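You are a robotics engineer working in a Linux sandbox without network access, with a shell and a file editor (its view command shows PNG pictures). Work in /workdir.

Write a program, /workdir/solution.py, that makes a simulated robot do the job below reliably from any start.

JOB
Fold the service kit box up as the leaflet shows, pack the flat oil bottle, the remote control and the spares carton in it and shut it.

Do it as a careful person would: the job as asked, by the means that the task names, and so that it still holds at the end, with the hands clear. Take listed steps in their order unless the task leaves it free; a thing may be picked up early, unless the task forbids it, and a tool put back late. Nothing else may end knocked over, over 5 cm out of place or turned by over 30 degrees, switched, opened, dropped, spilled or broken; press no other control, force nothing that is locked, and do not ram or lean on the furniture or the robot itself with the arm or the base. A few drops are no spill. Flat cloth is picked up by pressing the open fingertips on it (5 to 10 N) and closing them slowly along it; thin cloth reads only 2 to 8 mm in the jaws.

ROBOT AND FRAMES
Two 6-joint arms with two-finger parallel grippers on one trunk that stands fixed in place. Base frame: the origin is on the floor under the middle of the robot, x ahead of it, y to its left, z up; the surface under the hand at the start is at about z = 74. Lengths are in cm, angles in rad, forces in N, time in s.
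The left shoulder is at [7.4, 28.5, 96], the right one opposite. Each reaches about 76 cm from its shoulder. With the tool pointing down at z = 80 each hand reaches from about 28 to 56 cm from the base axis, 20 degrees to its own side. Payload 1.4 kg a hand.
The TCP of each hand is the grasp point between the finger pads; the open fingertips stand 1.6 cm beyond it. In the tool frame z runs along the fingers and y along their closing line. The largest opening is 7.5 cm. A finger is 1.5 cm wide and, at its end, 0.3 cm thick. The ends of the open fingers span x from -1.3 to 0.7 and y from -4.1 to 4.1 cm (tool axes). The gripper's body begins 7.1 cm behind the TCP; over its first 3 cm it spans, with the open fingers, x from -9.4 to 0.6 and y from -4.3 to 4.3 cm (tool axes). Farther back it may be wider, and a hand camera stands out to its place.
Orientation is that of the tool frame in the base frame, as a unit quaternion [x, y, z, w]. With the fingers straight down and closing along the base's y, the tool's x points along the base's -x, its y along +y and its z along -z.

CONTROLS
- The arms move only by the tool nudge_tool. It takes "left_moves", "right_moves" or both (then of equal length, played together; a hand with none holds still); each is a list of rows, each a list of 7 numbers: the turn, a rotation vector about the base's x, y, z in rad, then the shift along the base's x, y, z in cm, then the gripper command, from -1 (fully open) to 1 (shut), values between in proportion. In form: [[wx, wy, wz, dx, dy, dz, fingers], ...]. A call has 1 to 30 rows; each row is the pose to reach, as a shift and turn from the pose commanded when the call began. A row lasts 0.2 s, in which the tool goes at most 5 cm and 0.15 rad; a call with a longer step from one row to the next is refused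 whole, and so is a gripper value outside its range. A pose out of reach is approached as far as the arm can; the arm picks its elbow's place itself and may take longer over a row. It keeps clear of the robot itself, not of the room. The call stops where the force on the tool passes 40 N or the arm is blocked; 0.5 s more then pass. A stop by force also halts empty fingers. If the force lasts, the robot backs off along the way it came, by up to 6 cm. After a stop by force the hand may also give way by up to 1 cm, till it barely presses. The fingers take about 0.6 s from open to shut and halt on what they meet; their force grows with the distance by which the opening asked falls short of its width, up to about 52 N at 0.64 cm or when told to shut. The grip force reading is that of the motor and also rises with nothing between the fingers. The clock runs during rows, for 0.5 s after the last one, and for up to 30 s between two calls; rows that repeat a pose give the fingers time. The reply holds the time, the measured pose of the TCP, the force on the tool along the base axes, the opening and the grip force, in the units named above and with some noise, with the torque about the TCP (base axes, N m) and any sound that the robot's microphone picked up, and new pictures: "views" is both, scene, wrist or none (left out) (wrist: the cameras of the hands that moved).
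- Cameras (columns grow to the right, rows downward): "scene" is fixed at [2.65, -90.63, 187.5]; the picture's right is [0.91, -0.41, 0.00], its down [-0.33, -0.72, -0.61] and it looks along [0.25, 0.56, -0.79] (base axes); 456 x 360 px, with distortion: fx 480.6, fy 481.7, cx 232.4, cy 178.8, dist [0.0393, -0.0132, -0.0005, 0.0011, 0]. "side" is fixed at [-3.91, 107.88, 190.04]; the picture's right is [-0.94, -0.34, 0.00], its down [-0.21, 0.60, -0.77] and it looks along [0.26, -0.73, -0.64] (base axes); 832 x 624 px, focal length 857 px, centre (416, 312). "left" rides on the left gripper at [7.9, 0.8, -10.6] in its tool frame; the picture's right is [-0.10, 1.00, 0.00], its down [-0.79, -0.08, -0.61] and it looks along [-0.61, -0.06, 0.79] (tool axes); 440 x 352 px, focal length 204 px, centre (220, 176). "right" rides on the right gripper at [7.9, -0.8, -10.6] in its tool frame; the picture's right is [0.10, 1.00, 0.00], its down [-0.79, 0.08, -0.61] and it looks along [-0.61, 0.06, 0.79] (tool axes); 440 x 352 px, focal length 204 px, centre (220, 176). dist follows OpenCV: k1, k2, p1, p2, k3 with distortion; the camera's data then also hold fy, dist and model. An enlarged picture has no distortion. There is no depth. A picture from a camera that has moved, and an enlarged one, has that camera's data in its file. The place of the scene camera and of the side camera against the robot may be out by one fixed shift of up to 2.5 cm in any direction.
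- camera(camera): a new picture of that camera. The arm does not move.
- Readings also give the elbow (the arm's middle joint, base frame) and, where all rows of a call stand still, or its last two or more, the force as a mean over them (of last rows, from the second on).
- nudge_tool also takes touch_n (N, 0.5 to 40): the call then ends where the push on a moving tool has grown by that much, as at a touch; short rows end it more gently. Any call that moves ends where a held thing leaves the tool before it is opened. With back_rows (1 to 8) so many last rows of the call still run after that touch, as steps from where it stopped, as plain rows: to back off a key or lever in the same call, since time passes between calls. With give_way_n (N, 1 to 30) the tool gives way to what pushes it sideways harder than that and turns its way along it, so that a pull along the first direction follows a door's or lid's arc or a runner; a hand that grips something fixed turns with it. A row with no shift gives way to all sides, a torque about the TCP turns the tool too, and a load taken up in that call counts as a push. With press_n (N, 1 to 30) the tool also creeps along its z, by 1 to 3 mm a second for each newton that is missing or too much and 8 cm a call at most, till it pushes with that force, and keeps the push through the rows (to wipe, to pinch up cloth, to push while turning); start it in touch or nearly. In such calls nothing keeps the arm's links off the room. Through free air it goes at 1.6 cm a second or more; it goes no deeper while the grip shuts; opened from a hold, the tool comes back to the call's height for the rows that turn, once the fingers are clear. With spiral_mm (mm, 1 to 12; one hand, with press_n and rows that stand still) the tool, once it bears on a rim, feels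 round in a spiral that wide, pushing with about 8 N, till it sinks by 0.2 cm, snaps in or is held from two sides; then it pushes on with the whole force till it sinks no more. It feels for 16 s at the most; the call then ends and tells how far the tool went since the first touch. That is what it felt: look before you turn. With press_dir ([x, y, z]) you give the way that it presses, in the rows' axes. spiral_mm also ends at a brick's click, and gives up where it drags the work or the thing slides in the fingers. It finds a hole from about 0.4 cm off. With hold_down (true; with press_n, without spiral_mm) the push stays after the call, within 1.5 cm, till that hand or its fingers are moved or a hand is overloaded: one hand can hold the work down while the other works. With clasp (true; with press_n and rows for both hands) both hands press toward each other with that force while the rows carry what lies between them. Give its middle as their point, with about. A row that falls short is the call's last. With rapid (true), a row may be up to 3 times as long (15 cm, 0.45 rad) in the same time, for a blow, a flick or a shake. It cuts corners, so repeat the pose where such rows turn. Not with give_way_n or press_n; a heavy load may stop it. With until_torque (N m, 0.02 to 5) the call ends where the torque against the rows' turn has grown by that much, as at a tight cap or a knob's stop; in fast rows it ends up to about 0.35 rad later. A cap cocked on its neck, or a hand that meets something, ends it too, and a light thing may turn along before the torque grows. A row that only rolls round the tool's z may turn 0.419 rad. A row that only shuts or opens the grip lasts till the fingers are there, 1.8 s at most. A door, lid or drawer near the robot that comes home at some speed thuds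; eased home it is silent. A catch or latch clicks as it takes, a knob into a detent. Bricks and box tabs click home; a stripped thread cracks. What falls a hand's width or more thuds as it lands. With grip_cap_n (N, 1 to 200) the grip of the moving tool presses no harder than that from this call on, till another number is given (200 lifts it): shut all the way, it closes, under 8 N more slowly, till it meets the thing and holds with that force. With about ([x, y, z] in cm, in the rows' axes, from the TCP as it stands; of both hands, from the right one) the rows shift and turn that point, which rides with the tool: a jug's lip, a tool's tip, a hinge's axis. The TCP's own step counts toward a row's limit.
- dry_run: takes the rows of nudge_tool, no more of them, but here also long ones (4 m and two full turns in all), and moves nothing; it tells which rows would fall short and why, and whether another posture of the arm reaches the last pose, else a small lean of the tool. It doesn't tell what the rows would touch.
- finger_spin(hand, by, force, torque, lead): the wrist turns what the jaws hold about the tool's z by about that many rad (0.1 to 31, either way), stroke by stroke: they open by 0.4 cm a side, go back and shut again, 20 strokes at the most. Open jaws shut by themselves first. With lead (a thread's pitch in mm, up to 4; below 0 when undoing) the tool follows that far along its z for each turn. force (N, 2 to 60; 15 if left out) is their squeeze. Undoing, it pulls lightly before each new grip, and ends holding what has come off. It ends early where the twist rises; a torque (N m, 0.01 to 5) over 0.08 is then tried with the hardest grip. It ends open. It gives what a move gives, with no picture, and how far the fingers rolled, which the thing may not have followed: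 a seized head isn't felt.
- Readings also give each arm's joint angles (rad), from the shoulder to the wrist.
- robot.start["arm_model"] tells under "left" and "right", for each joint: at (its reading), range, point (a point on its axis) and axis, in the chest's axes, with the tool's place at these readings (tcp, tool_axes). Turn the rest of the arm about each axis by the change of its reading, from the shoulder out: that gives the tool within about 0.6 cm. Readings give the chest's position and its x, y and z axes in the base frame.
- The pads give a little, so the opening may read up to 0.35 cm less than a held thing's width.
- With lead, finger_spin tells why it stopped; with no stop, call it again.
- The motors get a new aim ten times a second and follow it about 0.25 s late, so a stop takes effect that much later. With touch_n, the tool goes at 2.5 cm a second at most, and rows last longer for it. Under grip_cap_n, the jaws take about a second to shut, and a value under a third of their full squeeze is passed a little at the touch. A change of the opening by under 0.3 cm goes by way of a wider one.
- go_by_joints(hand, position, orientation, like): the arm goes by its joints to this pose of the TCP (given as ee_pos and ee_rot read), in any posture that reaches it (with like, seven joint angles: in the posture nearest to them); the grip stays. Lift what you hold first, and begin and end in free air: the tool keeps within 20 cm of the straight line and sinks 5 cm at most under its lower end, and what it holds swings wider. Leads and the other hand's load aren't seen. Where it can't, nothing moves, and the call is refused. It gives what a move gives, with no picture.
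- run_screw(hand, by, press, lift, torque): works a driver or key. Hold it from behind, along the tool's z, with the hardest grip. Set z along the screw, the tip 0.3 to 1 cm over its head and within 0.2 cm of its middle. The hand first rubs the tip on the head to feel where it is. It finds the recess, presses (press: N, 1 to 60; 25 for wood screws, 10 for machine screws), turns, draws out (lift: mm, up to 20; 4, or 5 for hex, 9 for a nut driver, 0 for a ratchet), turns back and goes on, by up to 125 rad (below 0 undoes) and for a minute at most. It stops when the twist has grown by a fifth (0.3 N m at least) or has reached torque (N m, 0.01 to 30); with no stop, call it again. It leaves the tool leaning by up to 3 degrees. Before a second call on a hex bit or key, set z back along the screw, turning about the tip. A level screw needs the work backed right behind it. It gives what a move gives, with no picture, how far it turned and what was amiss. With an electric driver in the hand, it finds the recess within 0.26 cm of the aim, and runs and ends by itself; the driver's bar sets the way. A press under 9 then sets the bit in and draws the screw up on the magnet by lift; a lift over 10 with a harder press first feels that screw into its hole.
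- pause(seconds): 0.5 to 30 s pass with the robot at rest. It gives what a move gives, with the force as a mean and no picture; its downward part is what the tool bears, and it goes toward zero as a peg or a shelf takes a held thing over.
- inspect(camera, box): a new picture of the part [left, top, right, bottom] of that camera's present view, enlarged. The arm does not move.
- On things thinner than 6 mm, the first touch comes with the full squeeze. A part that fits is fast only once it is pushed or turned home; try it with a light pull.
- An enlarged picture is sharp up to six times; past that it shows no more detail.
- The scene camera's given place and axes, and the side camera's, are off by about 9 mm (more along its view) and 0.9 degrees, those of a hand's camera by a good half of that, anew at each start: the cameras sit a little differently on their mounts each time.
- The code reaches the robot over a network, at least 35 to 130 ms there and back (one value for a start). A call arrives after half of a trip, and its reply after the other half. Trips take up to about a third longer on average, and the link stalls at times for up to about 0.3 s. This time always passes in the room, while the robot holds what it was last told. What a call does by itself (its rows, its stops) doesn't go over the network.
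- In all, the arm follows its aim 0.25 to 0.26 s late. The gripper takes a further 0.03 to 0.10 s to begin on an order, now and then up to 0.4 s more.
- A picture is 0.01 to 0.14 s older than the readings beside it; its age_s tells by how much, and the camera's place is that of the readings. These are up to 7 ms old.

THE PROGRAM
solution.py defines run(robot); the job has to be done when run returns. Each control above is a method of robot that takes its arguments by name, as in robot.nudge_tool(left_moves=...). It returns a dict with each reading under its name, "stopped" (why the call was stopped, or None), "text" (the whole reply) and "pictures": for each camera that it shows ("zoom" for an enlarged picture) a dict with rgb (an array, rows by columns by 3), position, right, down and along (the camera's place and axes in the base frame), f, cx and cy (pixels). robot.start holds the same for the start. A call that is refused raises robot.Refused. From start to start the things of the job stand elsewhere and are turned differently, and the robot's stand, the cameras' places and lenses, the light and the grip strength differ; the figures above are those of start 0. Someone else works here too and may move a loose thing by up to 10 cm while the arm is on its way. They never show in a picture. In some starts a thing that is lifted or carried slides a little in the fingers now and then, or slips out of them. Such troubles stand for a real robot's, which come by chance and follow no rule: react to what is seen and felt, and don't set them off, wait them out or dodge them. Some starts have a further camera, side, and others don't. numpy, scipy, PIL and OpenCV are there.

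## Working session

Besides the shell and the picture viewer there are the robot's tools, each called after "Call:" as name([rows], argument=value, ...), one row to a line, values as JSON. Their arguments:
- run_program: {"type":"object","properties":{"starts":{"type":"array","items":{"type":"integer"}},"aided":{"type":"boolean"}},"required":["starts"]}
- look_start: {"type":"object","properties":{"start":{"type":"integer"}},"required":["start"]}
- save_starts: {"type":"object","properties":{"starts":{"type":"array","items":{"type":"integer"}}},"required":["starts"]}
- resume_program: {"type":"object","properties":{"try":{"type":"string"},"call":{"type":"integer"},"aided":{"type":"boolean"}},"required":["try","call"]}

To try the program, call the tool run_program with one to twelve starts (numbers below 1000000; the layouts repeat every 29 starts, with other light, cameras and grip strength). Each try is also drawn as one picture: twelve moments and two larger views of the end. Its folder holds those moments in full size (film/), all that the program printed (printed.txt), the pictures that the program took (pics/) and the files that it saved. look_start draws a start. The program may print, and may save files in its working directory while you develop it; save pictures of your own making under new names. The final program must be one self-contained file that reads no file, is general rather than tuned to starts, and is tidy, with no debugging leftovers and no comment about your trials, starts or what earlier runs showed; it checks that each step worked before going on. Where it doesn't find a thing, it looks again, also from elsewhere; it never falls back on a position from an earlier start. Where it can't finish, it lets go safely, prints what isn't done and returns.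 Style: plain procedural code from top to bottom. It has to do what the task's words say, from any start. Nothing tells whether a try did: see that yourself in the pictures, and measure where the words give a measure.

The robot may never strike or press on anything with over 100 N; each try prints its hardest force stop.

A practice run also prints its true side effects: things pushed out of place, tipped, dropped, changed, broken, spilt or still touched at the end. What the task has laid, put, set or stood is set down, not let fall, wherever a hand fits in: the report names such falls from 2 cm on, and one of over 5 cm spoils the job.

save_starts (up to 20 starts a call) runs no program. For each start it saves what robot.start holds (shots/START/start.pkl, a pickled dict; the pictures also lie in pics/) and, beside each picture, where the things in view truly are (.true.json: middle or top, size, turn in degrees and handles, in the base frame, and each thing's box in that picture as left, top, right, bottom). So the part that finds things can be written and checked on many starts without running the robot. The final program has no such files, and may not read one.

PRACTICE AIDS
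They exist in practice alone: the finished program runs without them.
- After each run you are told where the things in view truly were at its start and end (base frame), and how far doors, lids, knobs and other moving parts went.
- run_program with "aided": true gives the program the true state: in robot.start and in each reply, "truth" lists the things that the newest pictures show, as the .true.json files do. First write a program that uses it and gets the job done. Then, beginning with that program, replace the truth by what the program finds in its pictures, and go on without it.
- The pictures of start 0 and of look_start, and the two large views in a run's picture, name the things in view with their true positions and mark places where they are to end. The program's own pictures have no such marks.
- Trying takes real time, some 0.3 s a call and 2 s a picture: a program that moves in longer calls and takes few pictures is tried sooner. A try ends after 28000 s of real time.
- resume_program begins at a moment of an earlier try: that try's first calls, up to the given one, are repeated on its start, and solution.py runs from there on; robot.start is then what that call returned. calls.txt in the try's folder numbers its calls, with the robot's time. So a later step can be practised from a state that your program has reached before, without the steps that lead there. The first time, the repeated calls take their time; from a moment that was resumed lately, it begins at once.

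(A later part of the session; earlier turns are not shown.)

```bash
cd /workdir; cat dev/p4_fold.py
```

```text
# ---------------------------------------------------------------- sliding the box

def passage(target, share):
    """The estimates with the box part of the way to a target (x, y, turn); it turns first."""
    now = S['est']['box']
    return {**S['est'], 'box': now + (target - now) * vec(share, share, min(1.5 * share, 1))}


def crease(name):
    """A point of a panel's crease, its axis, the way the unfolded panel lies from it, and the inner normal there."""
    parent, point, axis, _ = PANELS[name]
    R, t = panel_frames(S['est'])[parent]
    return t + R @ vec(*point, 0), R @ axis, R @ cross(Z, axis), R[:, 2]


def askew(axis, out, tilt, lean, finger):
    """Fingers down across a crease: tilted over it, leaning along it, the given finger on the outside."""
    return turn(axis, tilt) @ turn(out, lean) @ tool_axes(-Z, finger * out)


def slide(target):
    """One hand presses on the base and the other on the lid, and they slide the card to the target."""
    change = target - S['est']['box']
    steps = 2 + int((np.linalg.norm(change[:2]) + 25 * abs(change[2])) / 3)

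    def way(hand, x, y, lean, swing):
        places = [origin + axes @ vec(x, y, CARD) for origin, axes in (box_frame(passage(target, k / steps)) for k in range(steps + 1))]
        goals = [aim(p, natural(hand, p, lean, 0, swing), f=-8 * Z) for p in places]
        for a, b in zip(goals, goals[1:]):
            b['f'] = b['f'] + capped(20 * (b['p'] - a['p']), 4)
        return goals

    ways = {}
    for hand, sign in zip(HANDS, (1, -1)):
        y = 21 if sign * box_dir(0, 1)[1] > 0 else -2
        xs = [x for x in (-7, -4, 0, 4, 7) if on_box(x, y)[0] > S['edge'] + 3]
        option = choose(way, (xs, (y,), (0, 0.2, 0.4, 0.6), (-0.25, 0, 0.25)),
                        lambda hand, x, y, lean, swing: 0.01 * abs(x) + 0.3 * lean ** 2 + 0.1 * abs(swing + 0.25 * sign), (hand,))[1]
        ways[hand] = way(hand, *option)
        say('slide', hand, option)
    withdraw()
    fly({hand: by_joints(hand, above(hand, ways[hand][0], 7)) for hand in HANDS})
    move(still=2, **{hand: [above(hand, way[0], 0.5), above(hand, way[0], 0.2), way[0]] for hand, way in ways.items()})
    if max(np.linalg.norm(miss(hand)) for hand in HANDS) > 1.6:
        raise Trouble('the hands did not come down on the card')
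    more = {hand: np.zeros(3) for hand in HANDS}
    for k in [*range(1, steps + 1), steps, steps, steps]:
        move(step=0.8, **{hand: {**way[k], 'f': way[k]['f'] + more[hand]} for hand, way in ways.items()}); trace('left'); trace('right')
        for hand in HANDS:
            more[hand] = capped(more[hand] - capped(0.9 * miss(hand) * vec(1, 1, 0), 2), 5)
        if k == steps and max(np.linalg.norm(miss(hand)[:2]) for hand in HANDS) < 0.5:
            break
    move(**{hand: [{'f': np.zeros(3)}, above(hand, way[-1], 7)] for hand, way in ways.items()})
    S['est']['box'] = target.copy()


def drag(target):
    """A hand takes one of the upright side walls and draws the box to the target."""
    def pose(hand, name, place, tilt, lean, finger, share, w=0.0):
        origin, axes = box_frame(passage(target, share))
        _, point, axis, _ = PANELS[name]
        return aim(origin + axes @ vec(point[0], place, 2.2), axes @ askew(axis, cross(Z, axis), tilt, lean, finger), w)

    hand, option = choose(lambda hand, *o: [pose(hand, *o, share) for share in (0, 0.5, 1)],
                          (upright_sides(), (-3, 0), (0, 0.15, 0.3), np.arange(-0.6, 0.61, 0.15), (1, -1)),
                          lambda hand, name, place, tilt, lean, finger: 0.01 * abs(place) + 0.2 * lean ** 2 + 0.5 * tilt, gap_needed=-9)
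    say('drag', hand, option)
    withdraw()
    start = pose(hand, *option, 0, 4.6)
    travel(hand, above(hand, start, 6))
    move(**{hand: start})
    move(still=4, grip_cap_n=30, **{hand: {'w': 0}})
    move(step=1.5, **{hand: [pose(hand, *option, share) for share in np.linspace(0.1, 1, 10)]}); trace(hand)
    settle(hand)
    move(still=2, grip_cap_n=200, **{hand: {'w': 3.4}})
    move(**{hand: above(hand, S['goal'][hand], 6)})
    S['est']['box'] = target.copy()


def upright_sides():
    return [name for name in ('side+', 'side-') if 68 < angle(name) < 105]


# Other work places (x, y, turn) to try in turn when a step is out of reach.
OTHER_PLACES = ((38, -12, 0), (38, -7, 0.06), (37, -10, 0.12), (35, -9, -0.08))


def bring(name=None):
    """Have the box at the work place. For a panel on the robot's side, its crease has to lie over the bench
    and clear of the robot; for one on the far side, within reach and clear of the leaflet."""
    side = np.round(crease(name)[2][0]) if name else 0
    if side > 0:
        S['place'][0] = min(S['place'][0], 38.5, S['far'][np.abs(MAP_Y) < 28].min() - 17)
    least = {-1: max(S['edge'] + 11.7, 37.5), 0: S['edge'] + 9, 1: S['edge'] + 7.5}[side]
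    S['place'][0] = max(S['place'][0], least)
    target = S['place'].copy()
    if S['shifts']:
        x, y, turned = OTHER_PLACES[(S['shifts'] - 1) % len(OTHER_PLACES)]
        target = vec(max(min(x, target[0]), least), y * np.cos(target[2]), target[2] + turned * np.cos(target[2]))
    until(lambda: (np.abs(S['est']['box'] - target) < (1.2, 2.2, 0.09)).all(), None, drag if upright_sides() else slide, target)


# ---------------------------------------------------------------- folding

LENGTH = {'side': 4.82, 'wing': 4.05, 'flap': 3.92, 'inner': 4.64, 'front': 10.1}
# Force (N) at the free edge under which a crease gives way.
YIELD = {'side': 4.7, 'wing': 5.2, 'flap': 7, 'inner': 5.5, 'front': 3}
# Points on the shut fingers, from their tips in tool axes.
SHUT = np.array([(x, side * np.interp(h, (0, 3, 7), (0.25, 0.7, 2.3)), -h) for h in np.arange(0, 7, 0.25)
                 for x in np.linspace(0.5, -0.5 - 0.87 * h, 5) for side in (1, -1)])
POSTURES = ((-0.15, 0.05, 0.25, 0.45, 0.65), np.arange(-1.8, 1.9, 0.3), (-0.5, -0.25, 0, 0.25, 0.5))


def springs_back(bent):
    """The angle at which a crease comes to rest after it was bent so far."""
    return 0.63 * (bent - 12)


def raised(name):
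    """The angle by which a panel's free edge stands up, as seen from its crease."""
    if name != 'front':
        return angle(name)
    R, t = panel_frames(S['est'])['inner']
    at, _, out, up = crease('front')
    edge = t + R @ vec(0, -18.3, 0) - at
    return np.arctan2(edge @ up, edge @ out) / DEG


def break_crease(name, places):
    """One fingertip holds the flat card down inside the crease. The other finger grips the panel's cut edge,
    which sticks to it and comes up as the hand tilts over."""
    at, axis, out, up = crease(name)
    length, need = LENGTH[name.strip('+-')], YIELD[name.strip('+-')]
    inside = 6.7 - length

    def pose(place, lean, finger, tilt, w, press=0.0, share=1.0):
        tip = at + place * box_dir(*np.abs(PANELS[name][2])) - inside * out + CARD / 2 * up
        goal = aim(tip, askew(axis, out, tilt * DEG, lean, finger), w + 0.6, -finger, -press * (Z + 0.24 * out))
        return {**goal, 'w': w, 'e': share * goal['e']}

    def span(tilt):
        lift = max(0.1 + inside * np.sin(tilt * DEG), 0)
        return np.sqrt(length ** 2 - lift ** 2) + inside * np.cos(tilt * DEG)

    hand, (*option, press, top) = choose(
        lambda hand, *o: [pose(*o[:3], -2, 7.4, o[3]), pose(*o[:3], o[4], 6, o[3])],
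        (places, np.arange(-0.2, 0.21, 0.05), (1, -1), (20, 17.5, 15), (30, 21)),
        lambda hand, place, lean, finger, press, top: 0.01 * abs(place - np.mean(places)) + 10 * lean ** 2 - 0.03 * press - 0.005 * top)
    say('break', name, hand, option, press, top)
    withdraw()
    # The outer fingertip has to skim the bench: any higher it misses the edge, any lower it sticks there.
    dip = S['dip'].get(name, -2.9 + 0.7 * out @ outward(hand, at))
    shut = span(top) - 1.8
    travel(hand, above(hand, pose(*option, dip, 7.4), 6))
    for again in (True, False):
        start = pose(*option, dip, 7.4)
        move(grip_cap_n=200, **{hand: [{'f': np.zeros(3), 'w': 7.4}, above(hand, start, 0.7)]})
        settle(hand)
        move(step=0.4, **{hand: [start, pose(*option, dip, 7.4, press, 0.8)]}); trace(hand)
        if not -1.2 < miss(hand)[2] < 1.2:
            raise Trouble('the fingers did not come down on the card')
        reply = move(still=6, grip_cap_n=2.5 * need, **{hand: {**pose(*option, dip, 6.4, press, 0.8), 'w': shut}}); trace(hand, 'dip %.1f' % dip)
        width, met = reply[hand + '_grip_width'], reply[hand + '_finger_force'] > 3
        sticks = met and not 5.85 < width < 6.72
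        dip = S['dip'][name] = dip + (0.8 if sticks else -0.6)
        if met and not sticks or not again:
            break
    off = np.clip(width + 0.1 - span(0), -1, 0.3)
    move(**{hand: [{**pose(*option, tilt, span(tilt) + off, press), 'w': shut} for tilt in np.linspace(0, top, 1 + top // 3)]}); trace(hand)
    call('pause', seconds=2)
    move(step=0.7, **{hand: [pose(*option, top, OPEN, 10), pose(*option, 10, OPEN)]})
    move(grip_cap_n=200, **{hand: above(hand, pose(*option, 10, OPEN), 7)}, views=LAST); trace(hand)
    expect({'top': 10} if name == 'inner' else {name: 16})


def push_over(name, places, spots, force, upto):
    """The other hand holds the card down while a finger gets under a panel's raised edge and takes it over."""
    at, axis, out, up = crease(name)
    length, need = LENGTH[name.strip('+-')], YIELD[name.strip('+-')]
    begin, felt = raised(name), np.zeros(3)
    need *= 1 if begin < 40 else 0.4
    lap = np.clip(length * np.sin(begin * DEG) - 0.2, 0.5, 1.4)

    def pose(place, tilt, lean, finger, a, off=0.0):
        ray, normal = turn(axis, a * DEG) @ out, turn(axis, a * DEG) @ up
        if a < 90:
            tip = length * ray - CARD / 2 * normal - np.interp(a, (45, 80), (lap, 1.4)) * up + off * out
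            f = need * np.clip((a - begin) / max(begin + 5, 14), 0, 1) * normal - np.interp(a, (30, 60, 90), (7.5, 3.5, 0)) * ray
        else:
            tip, f = (length - 1.4) * ray - (CARD / 2 + off) * normal, need * (1.2 if 'side' in name else 1.45) * normal
        return aim(at + place * box_dir(*np.abs(PANELS[name][2])) + tip + felt, askew(axis, out, tilt, lean, finger),
                   6.5, finger, f * (off == 0))

    hand, option, hold = choose_pair(
        lambda hand, *o: [pose(*o, begin, 0.9), pose(*o, max(begin, 35)), pose(*o, 90), pose(*o, upto)],
        (places, (-0.06, -0.13, -0.2), np.arange(-0.6, 0.61, 0.15), (1, -1)),
        lambda hand, place, tilt, lean, finger: 0.015 * abs(place - np.mean(places)) + 0.5 * lean ** 2 + 0.3 * tilt,
        spots, force, {name: 90}, {name: upto})
    say('push', name, hand, option, 'hold', held(hold))
    withdraw()
    take_hold(OTHER[hand], hold); trace(OTHER[hand])
    felt += S['felt'].get((name, hand), 0)
    S['pushed'] = name
    start = pose(*option, begin, 1)
    travel(hand, above(hand, start, 7))
    move(**{hand: above(hand, start, 0.6)})
    settle(hand)
    if begin < 40:
        if begin < 20:
            floor = {**start, 'p': vec(*start['p'][:2], on_box(0, 0)[2] + start['p'][2] - (start['p'] + start['e'] * start['R'][:, 1])[2])}
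            move(step=0.4, still=2, **{hand: {**floor, 'f': -3 * Z}}); trace(hand)
            felt[2] = np.clip(miss(hand)[2], 0, 0.6)
        edge = pose(*option, begin)
        move(step=0.35, still=2, views=V, **{hand: [pose(*option, begin, 1), {**edge, 'f': -2 * out}, {'f': -5 * out}]}); trace(hand)
        if begin < 28:
            felt += np.clip(miss(hand) @ out, -1, 0.8) * out
            S['felt'][name, hand] = felt
        move(step=0.5, views=V, **{hand: [pose(*option, begin + more) for more in (6, 14, 24)]}); trace(hand)
    else:
        move(**{hand: start})
    last = 136 if 'side' in name else upto
    steps = [a for a in (35, 52, 68, 84, 100, 114, 126, 136, 145) if begin + (30 if begin < 40 else 5) < a < last - 3]
    push(hand, [pose(*option, a) for a in steps + [last, last]])
    for a, harder in ((140, 8), (144, 11), (upto, 13)) if upto > last else ():
        goal = pose(*option, a)
        move(step=0.5, still=3, views=V, **{hand: {**goal, 'f': harder * unit(goal['f'])}}); trace(hand)
        if np.linalg.norm(miss(hand)) > 3:
            raise Trouble('the %s hand lost its touch' % hand)
        if miss(hand) @ unit(goal['f']) > 0.8:
            break
    if upto > 100:
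        call('pause', seconds=12); trace(OTHER[hand])
    back = np.linspace(upto, 0.55 * upto, 4)[1:]
    move(step=1, views=LAST, **{hand: [pose(*option, a, 0.1) for a in back] + [above(hand, pose(*option, back[-1] - 10, 1), 6)]}); trace(hand)
    let_go(OTHER[hand])
    expect({name: springs_back(upto)})


def fold_panel(name):
    """One step toward a folded panel: off the bench if it lies flat, and else over."""
    sign = 1 if '+' in name else -1
    places = {'side': (-5, -2.5, 0, 2.5, 5), 'wing': (19, 21, 23, 25), 'flap': (-3, 0, 3), 'front': (-2, 0, 2)}[name.strip('+-')]
    flat = LENGTH[name.strip('+-')] * np.sin(min(raised(name), 90) * DEG) < (1 if S.pop('pushed', None) == name else 0.5)
    S['breaks'] = S['breaks'] + 1 if flat else 0
    S['shifts'] += S['breaks'] in (3, 6)
    bring(name)
    if flat:
        break_crease('inner' if name == 'front' else name, places)
    elif 'side' in name:
        push_over(name, places, spots_at(-sign * vec(0, 2, 4, 5.5), (-3, 0, 3)), 22, 148)
    elif 'wing' in name:
        push_over(name, (22, 25), spots_at(sign * vec(-4, -1, 2), (14.5, 17), (2 * sign, 18), 0.02), 17, 153)
    elif name == 'flap':
        push_over(name, (-5, -3, 0, 3, 5), spots_at((-6.5, -4, 0, 4, 6.5), (19, 21), (0, 22)), 19, 92)
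    else:
        push_over(name, places, spots_at((-3, 0, 3), (-1, 1, 3, 5, 7)), 22, 92)


def turn_ear(name):
    """The shut fingers go round the corner and take the ear in with them."""
    bring()
    sx, sy = (1 if '+' in name else -1), (1 if 'rear' in name else -1)
    begin, upto = angle(name), 152
    steps = [a for a in (8, 22, 38, 58, 78, 100, 120, 138) if begin < a < upto] + [upto, upto]
    frames = {a: panel_frames(with_angles({name: a}))[name] for a in (begin, 8, 22, 38, 58, 80, 90, 100, 120, *steps)}

    def touch(R, a):
        """The fingertips' place on the blank, and from there to the point of the fingers that meets the ear."""
        share = np.clip(a / 70, 0, 1)
        place = vec(sx * (11.3 + 1.7 * share), sy * (13.1 - 1.4 * share), 0)
        points = SHUT @ R.T @ frames[a][0]
        points = points[(np.abs(place + points)[:, :2] < (14.85, 13.8)).all(1)]
        return place, points[points[:, 2].argmax()]

    def pose(hand, lean, roll, swing, a, off=0.0, force=0.0):
        R, (axes, origin) = natural(hand, on_box(sx * 10, sy * 9), lean, roll, swing), frames[a]
        place, lead = touch(R, a)
        return aim(origin + axes @ (place - (CARD / 2 + lead[2] + off) * Z), R, f=force * axes[:, 2])

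    def cost(hand, lean, roll, swing):
        R = natural(hand, on_box(sx * 10, sy * 9), lean, roll, swing)
        high = max(abs(sum(touch(R, a))[0]) - 10.15 for a in (8, 22, 38))
        return 0.15 * (lean ** 2 + swing ** 2) + 0.3 * max(high - 2.3, 0) + 0.08 * touch(R, upto)[1][2]

    hand, option, hold = choose_pair(
        lambda hand, *o: [pose(hand, *o, begin, 1.2), pose(hand, *o, 58 if begin < 58 else 100), pose(hand, *o, upto)],
        POSTURES, cost, spots_at(-sx * vec(-4, 0, 4), -sy * vec(-2, 2, 6), price=0.005), 20)
    say('ear', name, hand, option, 'hold', held(hold))
    withdraw()
    take_hold(OTHER[hand], hold)
    start = pose(hand, *option, begin, 1.2)
    travel(hand, above(hand, start, 6))
    move(**{hand: start})
    push(hand, [pose(hand, *option, a, 0, 1.5) for a in steps], most=6)
    call('pause', seconds=6)
    move(step=1, views=LAST, **{hand: [pose(hand, *option, a, 0.1) for a in (120, 90, 80)] + [above(hand, pose(hand, *option, 80), 6)]}); trace(hand)
    let_go(OTHER[hand])
    expect({name: springs_back(upto)})


def stand_up(name):
    """One fingertip holds the base down while the other finger presses a side wall upright."""
    bring(name)
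    at, axis, out, up = crease(name)

    def pose(place, tilt, lean, finger, w, force=0):
        R = askew(axis, out, tilt, lean, finger)
        return aim(at + place * box_dir(0, 1) - 1.5 * out + CARD / 2 * up, R, w, -finger, -force * Z)

    hand, option = choose(lambda hand, *o: [pose(*o, 4.5, 10), above(hand, pose(*o, 4.5), 7)],
                          ((-2, 0, 2), (0.03, 0.1, 0.2, 0.3), np.arange(-0.6, 0.61, 0.15), (1, -1)),
                          lambda hand, place, tilt, lean, finger: 0.01 * abs(place) + 0.4 * lean ** 2 + 0.3 * tilt)
    say('stand', name, hand, option)
    withdraw()
    travel(hand, above(hand, pose(*option, 5), 8))
    move(**{hand: [pose(*option, 5), pose(*option, 5, 10)]}); trace(hand)
    shut = 1.5 * np.cos(option[1]) - 4.7 * np.sin(option[1]) - 0.2
    move(step=0.5, still=4, grip_cap_n=4, **{hand: pose(*option, max(shut, 0.5), 10)}); trace(hand)
    move(step=0.7, grip_cap_n=200, **{hand: [pose(*option, 4.5, 10), pose(*option, 4.5)]})
    move(views=LAST, **{hand: above(hand, pose(*option, 4.5), 8)}); trace(hand)
    expect({name: 88})


def roll_front():
    """One finger raises the front wall and takes the inner wall over the ears; then both squeeze it home."""
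    bring()
    axis, out = box_dir(-1, 0), box_dir(0, -1)
    now = vec(angle('front'), angle('top'), angle('inner'))

    def pose(place, lean, finger, angles, tilt, f, off=0.0):
        angles = np.maximum(angles, now * vec(0, 1, 1))
        R, t = panel_frames(with_angles(dict(zip(('front', 'top', 'inner'), angles))))['inner']
        tip = t + R @ vec(place, np.interp(sum(angles), (100, 150), (-16.0, -17.0)), -CARD / 2) + off * out
        w = np.interp(sum(angles), (80, 110), (2, 5.5))
        if sum(angles) > 190:
            w = (on_box(0, -8.3) - tip) @ out / np.cos(tilt * DEG)
        return aim(tip, askew(axis, out, tilt * DEG, lean, finger), w, -finger, box_dir(0, *f))

    def straddle(place, lean, finger, y, z, tilt, w, f):
        return aim(on_box(place, y, z), askew(axis, out, tilt * DEG, lean, finger), w, -finger, box_dir(0, *f))

    def way(hand, *o):
        if now[1] + now[2] < 70:
            goals = [pose(*o, now, -25, (0, 0), 3.3), pose(*o, now, -25, (0, 0)),
                     pose(*o, (70, now[1] + 4, now[2] + 4), -22, (1.5, 0)), pose(*o, (87, now[1] + 9, now[2] + 9), -15, (3, -1)),
                     pose(*o, (90, 28, 16), -15, (4, -4)), pose(*o, (90, 52, 20), -15, (3, -6.5))]
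        else:
            goals = [straddle(*o, y, 6.3, -25, 7, (f, 0)) for y, f in ((-8.5, 0), (-5, 1.5), (-2.1, 3))]
        return goals + [pose(*o, (90, 72, 22), -15, (2.5, -8)), pose(*o, (90, 90, 26), -15, (2.5, -8)),
                        pose(*o, (90, 95, 38), -12, (3, -8)), pose(*o, (90, 95, 55), -6, (3, -6))]

    def squeeze(*o):
        return [straddle(*o, y, z, 8, w, (2, -3)) for y, z, w in ((-5.5, 2.3, 3.4), (-6.1, 2, 2.1), (-6.7, 1.9, 1.4), (-7.3, 1.9, 0.68))]

    hand, option, hold = choose_pair(lambda hand, *o: way(hand, *o)[::2] + squeeze(*o)[::3],
                                     ((-1.5, 0, 1.5), np.arange(-0.45, 0.46, 0.15), (1, -1)),
                                     lambda hand, place, lean, finger: 0.01 * abs(place) + 0.5 * lean ** 2,
                                     spots_at((-3, 0, 3), (1, 3, 5, 7)), 22)
    say('roll', hand, option, 'hold', held(hold))
    goals = way(hand, *option)
    withdraw()
    take_hold(OTHER[hand], hold); trace(OTHER[hand])
    travel(hand, above(hand, goals[0], 5))
    move(views=V, **{hand: goals[0]}); trace(hand)
    push(hand, goals[1:], gain=0.4)
    heard = ''
    for goal in squeeze(*option):
        heard += move(step=0.5, still=3, views=V, **{hand: goal})['text']; trace(hand)
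    for stroke in range(3):
        if stroke and 'heard: click' not in heard:
            move(still=2, **{hand: {**straddle(*option, -7, 2, 8, 1.6, (1, 0))}})
            move(step=0.7, **{hand: straddle(*option, -7, 3, 8, 1.6, (1, 0))}); trace(hand)
        for cap, down in ((9, 3), (12, 10), (16, 16), (20, 22), (12, 22)):
            if 'heard: click' not in heard:
                heard += move(step=0.5, still=4, grip_cap_n=cap, views=V, **{hand: {'w': 0, 'f': box_dir(0, 1, -down)}})['text']; trace(hand)
    move(still=2, grip_cap_n=200, **{hand: {'w': 3, 'f': np.zeros(3)}})
    move(views=LAST, **{hand: above(hand, S['goal'][hand], 9)}); trace(hand)
    let_go(OTHER[hand])
    expect({'front': 90, 'top': 80, 'inner': 99})


def raise_back():
    """One hand takes the flap and lifts the lid and the back wall by it."""
    bring()
    begin = max(angle('back'), 0)
    frames = {a: panel_frames(with_angles({'back': max(a, begin)}))['flap'] for a in range(0, 91, 10)}

    def pose(hand, place, lean, finger, first, top, a, w=0.0, force=0.0):
        axes, origin = frames[a]
        tilt = max(first, angle('flap') - 90 + a)
        return aim(origin + axes @ vec(place, 29.4, 0), askew(box_dir(1, 0), box_dir(0, 1), tilt * DEG, lean, finger), w,
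                   f=force * turn(box_dir(1, 0), a * DEG) @ box_dir(0, 0.5, 1))

    hand, option, hold = choose_pair(
        lambda hand, *o: [pose(hand, *o, a) for a in (0, o[-1], 30)],
        ((-4, 0, 4), np.arange(-0.6, 0.61, 0.15), (1, -1), (-30, -22), (60, 70, 80, 90)),
        lambda hand, place, lean, finger, first, top: 0.005 * abs(place) + 0.3 * lean ** 2 + 0.003 * (first - top),
        spots_at((-4, 0, 4), (-3, 0)), 16)
    say('raise', hand, option, 'hold', held(hold))
    withdraw()
    take_hold(OTHER[hand], hold)
    start, top = pose(hand, *option, 0, 4), option[-1]
    start['p'] = start['p'] + box_dir(0, 0.5, 0.6)
    travel(hand, {**start, 'p': start['p'] - 6 * start['R'][:, 2]})
    move(**{hand: start}); trace(hand)
    move(still=5, grip_cap_n=25, **{hand: pose(hand, *option, 0)}); trace(hand)
    move(step=1.2, **{hand: [pose(hand, *option, a, 0, 1.5) for a in range(10, top + 1, 10)]}); trace(hand)
    call('pause', seconds=8)
    move(step=1.2, **{hand: [pose(hand, *option, a) for a in range(top - 10, top // 2 - 5, -10)]}); trace(hand)
    move(still=2, grip_cap_n=200, **{hand: {'w': 4}})
    away = S['goal'][hand]['p'] - 5 * S['goal'][hand]['R'][:, 2]
    move(views=LAST, **{hand: [{'p': away}, {'p': away + 3 * Z}]}); trace(hand)
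    let_go(OTHER[hand])
    expect({'back': 0.3 * top})
```

```bash
cd /workdir; cat dev/p5_pack.py dev/p6_job.py
```

```text
# ---------------------------------------------------------------- the things to be packed

def footprint(name, pose, across=0.0, along=0.0):
    """Points on the bench under a thing at a pose (x, y, turn), with a border round it."""
    half = vec(ITEMS[name][0] / 2 + across, ITEMS[name][1] / 2 + along, 0)
    grid = np.array([(x, y, 0) for x in np.linspace(-1, 1, 5) for y in np.linspace(-1, 1, 7)]) * half
    return grid @ turn(Z, pose[2]).T + vec(*pose[:2], S['est']['table'][0])


def hover(hand, name, goal, heights):
    """Come down over a thing step by step and look at it each time; goal() gives the hand's goal from its pose."""
    for height in heights:
        for _ in range(3):
            before, wanted = S['items'][name], above(hand, goal(), height)
            if margin(hand, goal()) < -0.02:
                raise Trouble('the %s is out of reach' % name)
            far = np.linalg.norm(wanted['p'] - S['goal'][hand]['p']) > 8
            views = wrist_views(travel(hand, wanted, 'wrist') if far else move(views='wrist', **{hand: wanted}))
            found = find_item(name, views, before)
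            if found is None:
                S['items'][name] = None
                raise Trouble('the %s is not where it was' % name)
            found[2] = before[2] + (found[2] - before[2] + np.pi / 2) % np.pi - np.pi / 2
            S['items'][name] = found
            if np.linalg.norm(found[:2] - before[:2]) < 0.25 * height:
                break


def draw_in(name):
    """The shut fingertips press on a thing that lies far off and draw it nearer, past the box and the other things."""
    _, length, height, body, _, _ = ITEMS[name]
    hand = 'left' if S['items'][name][1] > 0 else 'right'
    things = np.vstack([card_balls()[0]] + [footprint(n, pose) for n, pose in S['items'].items() if n != name and pose is not None])

    def path(aside):
        x, y, turned = S['items'][name]
        ends = [vec(x, y, S['est']['table'][0] + height + 0.25) + way * (2 * body - length) / 4 * turn(Z, turned)[:, 1] for way in (1, -1)]
        p = min(ends, key=lambda p: np.linalg.norm(p - SHOULDER[hand]))
        out = outward(hand, p)
        return np.linspace(p, p - np.clip((p - SHOULDER[hand]) @ out - 46, 4, 20) / np.cos(aside) * turn(Z, aside) @ out, 5)

    def way(hand, lean, roll, aside):
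        points = path(aside)
        return [aim(p, natural(hand, p, lean, roll), f=-7 * Z + capped(p - points[0], 2)) for p in points]

    def cost(hand, lean, roll, aside):
        points = np.vstack([footprint(name, S['items'][name]) + p - path(aside)[0] for p in path(aside)])
        return 0.3 * lean ** 2 + 0.1 * abs(aside) + 0.1 * max(4 - cdist(points[:, :2], things[:, :2]).min(), 0)

    option = choose(way, (np.arange(0, 1.11, 0.1), (-1.57, -1.2, 0, 1.2, 1.57), (0, -0.3, 0.3, -0.6, 0.6)), cost, (hand,), 2)[1]
    say('draw', name, hand, option)
    withdraw()
    hover(hand, name, lambda: way(hand, *option)[0], (7, 2.5))
    goals = way(hand, *option)
    move(**{hand: above(hand, goals[0], 0.8)})
    settle(hand)
    move(step=0.5, still=2, **{hand: goals[0]}); trace(hand)
    if miss(hand)[2] < -1.2:
        raise Trouble('the fingertips missed the %s' % name)
    move(step=1, **{hand: [{'f': goals[1]['f']}] + goals[1:]}); trace(hand)
    let_go(hand)
    withdraw()
    seek(name)


def grip_pose(pose, z, way, lean, w, swing=0.0):
    """Fingers across a thing that lies at a pose (x, y, turn) on a surface at height z."""
    R = tool_axes(-Z, way * turn(Z, pose[2])[:, 0]) @ turn(X, swing) @ turn(Y, lean)
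    return aim(vec(*pose[:2], z + 0.45 + 0.5 * abs(lean)) + 0.6 * np.tan(lean) * unit(R[:, 0] * vec(1, 1, 0)), R, w)


def carry(name, target, z):
    """Take a thing across its width and set it down at a target (x, y, turn) on a surface at height z."""
    width = ITEMS[name][0]

    def ends(hand, first, second, lean, swing):
        return [grip_pose(S['items'][name], S['est']['table'][0], first, lean, width + 2.6, swing),
                grip_pose(target, z, second, lean, width + 1)]

    try:
        hand, option = choose(ends, ((1, -1), (1, -1), np.arange(-0.45, 0.46, 0.15), (-0.15, 0, 0.15)),
                              lambda hand, first, second, lean, swing: 0.3 * lean ** 2 + 3 * swing ** 2)
    except OutOfReach:
        return draw_in(name)
    say('carry', name, hand, option)
    withdraw()
    hover(hand, name, lambda: ends(hand, *option)[0], (8, 2.8))
    take, put = ends(hand, *option)
    settle(hand)
    move(step=0.8, **{hand: take}); trace(hand)
    if miss(hand)[2] > 0.8:
        raise Trouble('a finger came down on the %s' % name)
    move(still=5, grip_cap_n=25, **{hand: {'w': 0}}); trace(hand)
    holds = lambda: abs(S['reply'][hand + '_grip_width'] - width + 0.15) < 0.6
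    if not holds():
        raise Trouble('the fingers missed the %s' % name)
    S['carrying'], S['items'][name] = hand, None
    move(**{hand: above(hand, {**take, 'w': 0}, 3.5)})
    if holds():
        travel(hand, above(hand, {**put, 'w': 0}, 3.5)); trace(hand)
    if not holds():
        raise Trouble('the %s slipped out of the fingers' % name)
    settle(hand)
    move(step=0.8, **{hand: [{**put, 'w': 0}, {'f': -3 * Z}]}); trace(hand)
    S['carrying'], S['items'][name] = None, target.copy()
    move(still=3, grip_cap_n=200, **{hand: {'w': put['w'], 'f': np.zeros(3)}})
    views = wrist_views(move(views='wrist', **{hand: above(hand, put, 9)})); trace(hand)
    S['items'][name] = find_item(name, views, target)


def seek(name):
    """Find a thing again: in the last pictures, or else from more and more places."""
    views = S.pop('views', [])
    for stations, least in (((), 0.55), (LOOKOUTS, 0.55), (MORE_LOOKOUTS, 0.4)):
        if stations:
            withdraw()
            views = views + look_around(stations)
        S['items'][name] = find_item(name, views, least=least)
        if S['items'][name] is not None:
            return
    raise Trouble('the %s is nowhere to be seen' % name)


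def in_the_way(points, place):
    """Which of the points the blank passes over on its way to the work place, or the fingers do there."""
    hit = np.zeros(len(points), bool)
    for share in np.linspace(0, 1, 9):
        origin, axes = box_frame(passage(place, share))
        x, y, _ = ((points - origin) @ axes).T
        for half, low, high in ((15, -13.5, 13.5), (13.5, 13.5, 27), (9.8, -18.6, 32)) + ((6, -22.5, 35.5), (17.5, -15.5, 26)) * int(share):
            hit |= (np.abs(x) < half) & (y > low) & (y < high)
    return hit


def choose_place():
    """Where to work on the box: square to the robot, within both arms' reach, and with few things in the way."""
    turned = np.pi * np.round(S['est']['box'][2] / np.pi)
    x = min(np.clip(S['edge'] + 12, 38, 42), S['far'][np.abs(MAP_Y) < 28].min() - 17)
    places = [vec(x, y * np.cos(turned), turned) for y in (-9, -11, -7)]
    return min(places, key=lambda place: sum(in_the_way(footprint(n, pose), place).any() for n, pose in S['items'].items()))


def free_place(name):
    """A bare part of the bench for a thing that lies in the box's way; None if it may as well stay."""
    now = S['items'][name]
    if not in_the_way(footprint(name, now), S['place']).any():
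        return None
    shoulder = SHOULDER['left' if now[1] > 0 else 'right']
    others = np.vstack([footprint(n, pose) for n, pose in S['items'].items() if n != name and pose is not None] + [np.zeros(3)])
    places = [vec(x, shoulder[1] + y, turned) for x in range(24, 58, 2) for y in range(-22, 23, 2) for turned in (0, np.pi / 2)]
    places.sort(key=lambda p: abs(np.linalg.norm(p[:2] - shoulder[:2]) - 36) + 0.5 * np.linalg.norm(p[:2] - now[:2]))
    for place in places:
        points = footprint(name, place, 2, 0.5)
        cells = np.int32((points[:, :2] - (MAP_X[0], MAP_Y[0])) / 0.5)
        if (S['free'][cells[:, 0], cells[:, 1]].all() and np.linalg.norm(place[:2] - shoulder[:2]) < 52
                and cdist(points, others).min() > 2 and not in_the_way(points, S['place']).any()):
            return place


def park(name):
    if S['items'][name] is None:
        return seek(name)
    say('park', name, free_place(name))
    carry(name, free_place(name), S['est']['table'][0])


def pack(name):
    if S['items'][name] is None:
        return seek(name)
    bring()
    carry(name, vec(*on_box(*ITEMS[name][5])[:2], S['est']['box'][2]), on_box(0, 0, CARD)[2])


def packed(name):
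    if S['items'][name] is None:
        return False
    origin, axes = box_frame()
    return (np.abs((footprint(name, S['items'][name]) - origin) @ axes)[:, :2] < (10.8, 8.8)).all()


# ---------------------------------------------------------------- shutting

def lid_angles(total, flap=None):
    """The lid turned by a total angle from lying flat: first the back wall rises, then the lid bends."""
    return {'back': min(total, 90), 'lid': max(total - 90, 0), 'flap': angle('flap') if flap is None else flap}


def bear_on(frame, place, R, edge):
    """Where the shut fingers' tips are when they touch a lid panel from outside, over a place on it,
    and how far they then stand off the card."""
    axes, origin = frame
    points = SHUT @ R.T @ axes
    lead = points[(place[1] + points[:, 1] > edge[0]) & (place[1] + points[:, 1] < edge[1]), 2].max()
    return origin + axes @ vec(*place, -CARD / 2 - lead), lead


def lower_lid(upto=145):
    """The shut fingers take the lid up and over while the other hand holds the front wall down."""
    begin = min(angle('back') + angle('lid'), upto - 1)
    frames = {a: panel_frames(with_angles(lid_angles(a)))['lid'] for a in (30, 45, 60, 75, 90, 105, 118, 130, 138, upto)}
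    frames[begin] = panel_frames(S['est'])['lid']

    def pose(hand, lean, roll, swing, a, force=2.0):
        R = natural(hand, on_box(0, 5), lean, roll, swing)
        tip, lead = bear_on(frames[a], (0, np.interp(a, (20, 60, 110, 145), (26.9, 26.0, 26.0, 24))), R, (13, 28.3))
        return {**aim(tip, R, f=force * frames[a][0] @ vec(0, -np.interp(a, (30, 60), (1.5, 0)), 1)), 'lead': lead}

    hand, option, hold = choose_pair(
        lambda hand, *o: [pose(hand, *o, a) for a in (begin, 90, 118, upto)], POSTURES,
        lambda hand, lean, roll, swing: 0.15 * (lean ** 2 + swing ** 2) + 0.1 * pose(hand, lean, roll, swing, 90)['lead'],
        [(0.003 * abs(x), on_box(x, -7.95, 5.1)) for x in (-6, -3, 0, 3, 6)], 12, lid_angles(118), lid_angles(132), lid_angles(upto))
    say('lower', hand, option, 'hold', held(hold))
    withdraw()
    take_hold(OTHER[hand], hold); trace(OTHER[hand])
    start = pose(hand, *option, begin, 0)
    start['p'] = start['p'] + box_dir(0, 4)
    travel(hand, above(hand, start, 6))
    move(**{hand: start})
    for part in ((begin, 30, 45, 60, 75), (90, 105, 118), (130, 138, upto)):
        way = [pose(hand, *option, a) for a in part if a >= begin]
        if way:
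            move(step=1.2, views=V, **{hand: way}); trace(hand)
    call('pause', seconds=8)
    back_off(OTHER[hand], 6)
    expect(lid_angles(upto))
    return hand


def stand_behind(hand):
    """The shut fingers stand on the bench against the back wall, as a post. Returns their goal."""
    def post(hand, lean, roll, swing, force=0.0):
        R = natural(hand, on_box(0, 9), lean, roll, swing)
        points = SHUT @ R.T @ box_frame()[1]
        lead = [-points[(points[:, 2] > low) & (points[:, 2] < 4.9), 1].min() for low in (-9, 3.9)]
        return {**aim(on_box(0, 8.5 + lead[0], -points[:, 2].min()), R, f=force * box_dir(0, -0.2, -1)), 'lead': lead}

    card = card_balls()[0]
    card = card[card[:, 2] > on_box(0, 0, 6.5)[2]], 0.3
    posts = ranked(hand, lambda hand, *o: [post(hand, *o, 20)], POSTURES,
                   lambda hand, *o: 0.2 * (o[0] ** 2 + o[2] ** 2) + 0.1 * post(hand, *o)['lead'][0] - 0.5 * np.diff(post(hand, *o)['lead'])[0])
    option = next((f[1] for f in posts if gap(arm_balls(hand, f[2][0]), card) > 0), None)
    if option is None:
        raise OutOfReach('there is no room behind the box')
    stand = post(hand, *option)
    say('post', option, stand['lead'], stand['R'][:, 2])
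    near = lambda y, z: above(hand, {**stand, 'p': stand['p'] + box_dir(0, y)}, z)
    move(**{hand: [near(2, 14), near(2.5, 8), near(1.5, 0.6), near(0, 0.5)]})
    settle(hand)
    move(still=2, **{hand: [stand, post(hand, *option, 20)]}, views=V); trace(hand)
    S['est']['box'] = S['est']['box'] + box_dir(0, 0.2)
    return [near(0, 0), near(2, 1), near(2, 9)]


def tuck_flap(rear):
    """The front hand takes the lid over, with one fingertip on the flap and the other on the lid itself.
    It presses the flap in and leads it down behind the front wall, while the rear hand stands behind the box."""
    front, rests, now, width = OTHER[rear], angle('flap'), 90 + angle('lid'), 3.6

    def pose(hand, place, lean, finger, tilt, a, b, push=(0, 0), off=0.0):
        R, frames = askew(box_dir(1, 0), box_dir(0, -1), tilt * DEG, lean, finger), panel_frames(with_angles(lid_angles(a, b)))
        across, (axes, origin) = -finger * width * R[:, 1], frames['flap']
        low = min((across @ -frames['lid'][0][:, 2] - CARD / 2) / np.sin(b * DEG), 2.4)
        tip = origin + axes @ vec(place, 28.27 + low, -CARD / 2 - off)
        return aim(tip + 0.5 * abs(lean) * Z, R, width, finger, box_dir(0, *push))

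    def press(hand, place, lean, finger, tilt, a, force):
        R = askew(box_dir(1, 0), box_dir(0, -1), tilt * DEG, lean, finger)
        axes, origin = panel_frames(with_angles(lid_angles(a)))['lid']
        return aim(origin + axes @ vec(place, 25.2, -CARD / 2) + 0.5 * abs(lean) * Z, R, width, -finger, -force * Z)

    busy = arm_balls(rear, S['goal'][rear])
    options = ranked(front, lambda hand, *o: [pose(hand, *o, now, rests), pose(hand, *o[:3], 25, 165, 112, (5, -3)), press(hand, *o[:3], -8, 180, 10)],
                     ((-3, 0, 3), np.arange(-0.45, 0.46, 0.15), (1, -1), (25, 35, 45)),
                     lambda hand, place, lean, finger, tilt: 0.01 * abs(place) + 0.4 * lean ** 2 + 0.003 * tilt)
    option = next((f[1] for f in options if gap(arm_balls(front, f[2][0]), busy) > 1.5), None)
    if option is None:
        raise OutOfReach('the flap cannot be reached')
    say('tuck', option)
    start = pose(front, *option, now, rests, off=2)
    move(**{front: [{**start, 'p': start['p'] + box_dir(0, -7, 1)}, {'p': start['p'] + box_dir(0, -2, 1)}]}, views=V); trace(front)
    move(step=1, **{front: [pose(front, *option, now, rests, off=1), pose(front, *option, now + 3, rests + 8, (2, -3))]}, views=V); trace(front)
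    back_off(rear, 5)
    away, option = stand_behind(rear), option[:3]
    push(front, [pose(front, *option, 25, *step) for step in
                 ((150, 72, (3, -3)), (153, 90, (4, -3)), (156, 104, (5, -3)), (160, 112, (5, -3)), (164, 113, (5, -3)),
                  (168, 112, (5, -3)), (171, 106, (4, -3)))], most=14)
    peek()
    push(front, [press(front, *option, *step) for step in ((20, 173, 2), (10, 176, 2), (-2, 178, 2), (-8, 180, 2), (-8, 180, 2))], most=14)
    call('pause', seconds=10)
    peek()
    move(**{rear: away}, views=V); trace(rear)
    move(step=0.7, **{front: [{'f': np.zeros(3)}, above(front, S['goal'][front], 0.7)]}, views=V); trace(front)
    move(step=0.7, **{front: above(front, S['goal'][front], 6)}, views=V); trace(front)
    expect({'back': 90, 'lid': 90, 'flap': 90})


def shut_lid():
    bring()
    tuck_flap(lower_lid())


# ---------------------------------------------------------------- the job

def find_everything():
    views = []
    for stations in (LOOKOUTS, MORE_LOOKOUTS, LOOKOUTS):
        withdraw()
        views += look_around(stations)
        withdraw()
        if find_blank(views[-2 * len(stations):]) and np.median(survey()) > 0.4:
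            break
    else:
        raise Trouble('the flat box is not to be made out')
    map_bench(views)
    for name in ITEMS:
        S['views'] = views
        seek(name)
    observe()


def make_room():
    S['place'] = choose_place()
    say('place', S['place'], 'edge', S['edge'], 'far', S['far'].min())
    for name in ITEMS:
        until(lambda: S['items'][name] is not None and free_place(name) is None, None, park, name)


def fold_box():
    for name in sorted(('side+', 'side-'), key=lambda name: crease(name)[2][0]):
        until(lambda: angle(name) > 80, name, fold_panel, name, tries=9)
        until(lambda: angle(name) > 85, name, fold_panel, name, tries=2, insist=False)
    for name in ('ear+', 'ear-', 'rear+', 'rear-'):
        until(lambda: angle(name) > 76, name, turn_ear, name)
    for name in ('side+', 'side-'):
        until(lambda: angle(name) > 84.5, name, stand_up, name, tries=2, insist=False)
    until(lambda: raised('front') > 30, 'front', fold_panel, 'front', tries=9)
    for name in ('side+', 'side-'):
        until(lambda: angle(name) > 84.5, name, stand_up, name, tries=2, insist=False)
    until(lambda: angle('front') > 80 and angle('top') + angle('inner') > 160, 'front', roll_front)
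    for name in ('rear+', 'rear-'):
        until(lambda: angle(name) > 78, name, turn_ear, name)
    for name, least in (('wing+', 84), ('wing-', 84), ('flap', 35)):
        until(lambda: angle(name) > least, name, fold_panel, name, tries=9)
    until(lambda: angle('back') + angle('lid') > 13, 'lid', raise_back)


def pack_box():
    for name in ITEMS:
        until(lambda: packed(name), None, pack, name, tries=8)


def shut_box():
    until(lambda: angle('back') > 80 and angle('back') + angle('lid') > 172, 'lid', shut_lid, tries=TRIES)


def job(robot):
    start_estimates(robot.start)
    start_arms(robot)
    steps = [('finding the box and the things', find_everything), ('making room', make_room),
             ('folding the box', fold_box), ('packing it', pack_box), ('shutting it', shut_box)]
    try:
        while steps:
            steps[0][1]()
            steps.pop(0)
        withdraw()
        print('The box is folded, packed and shut.')
    except (Trouble, GivenUp, robot.Refused) as why:
        print('Stopped because %s. Not done: %s.' % (why, ', '.join(step[0] for step in steps)))
        say('STOPPED', why)
        release()
```

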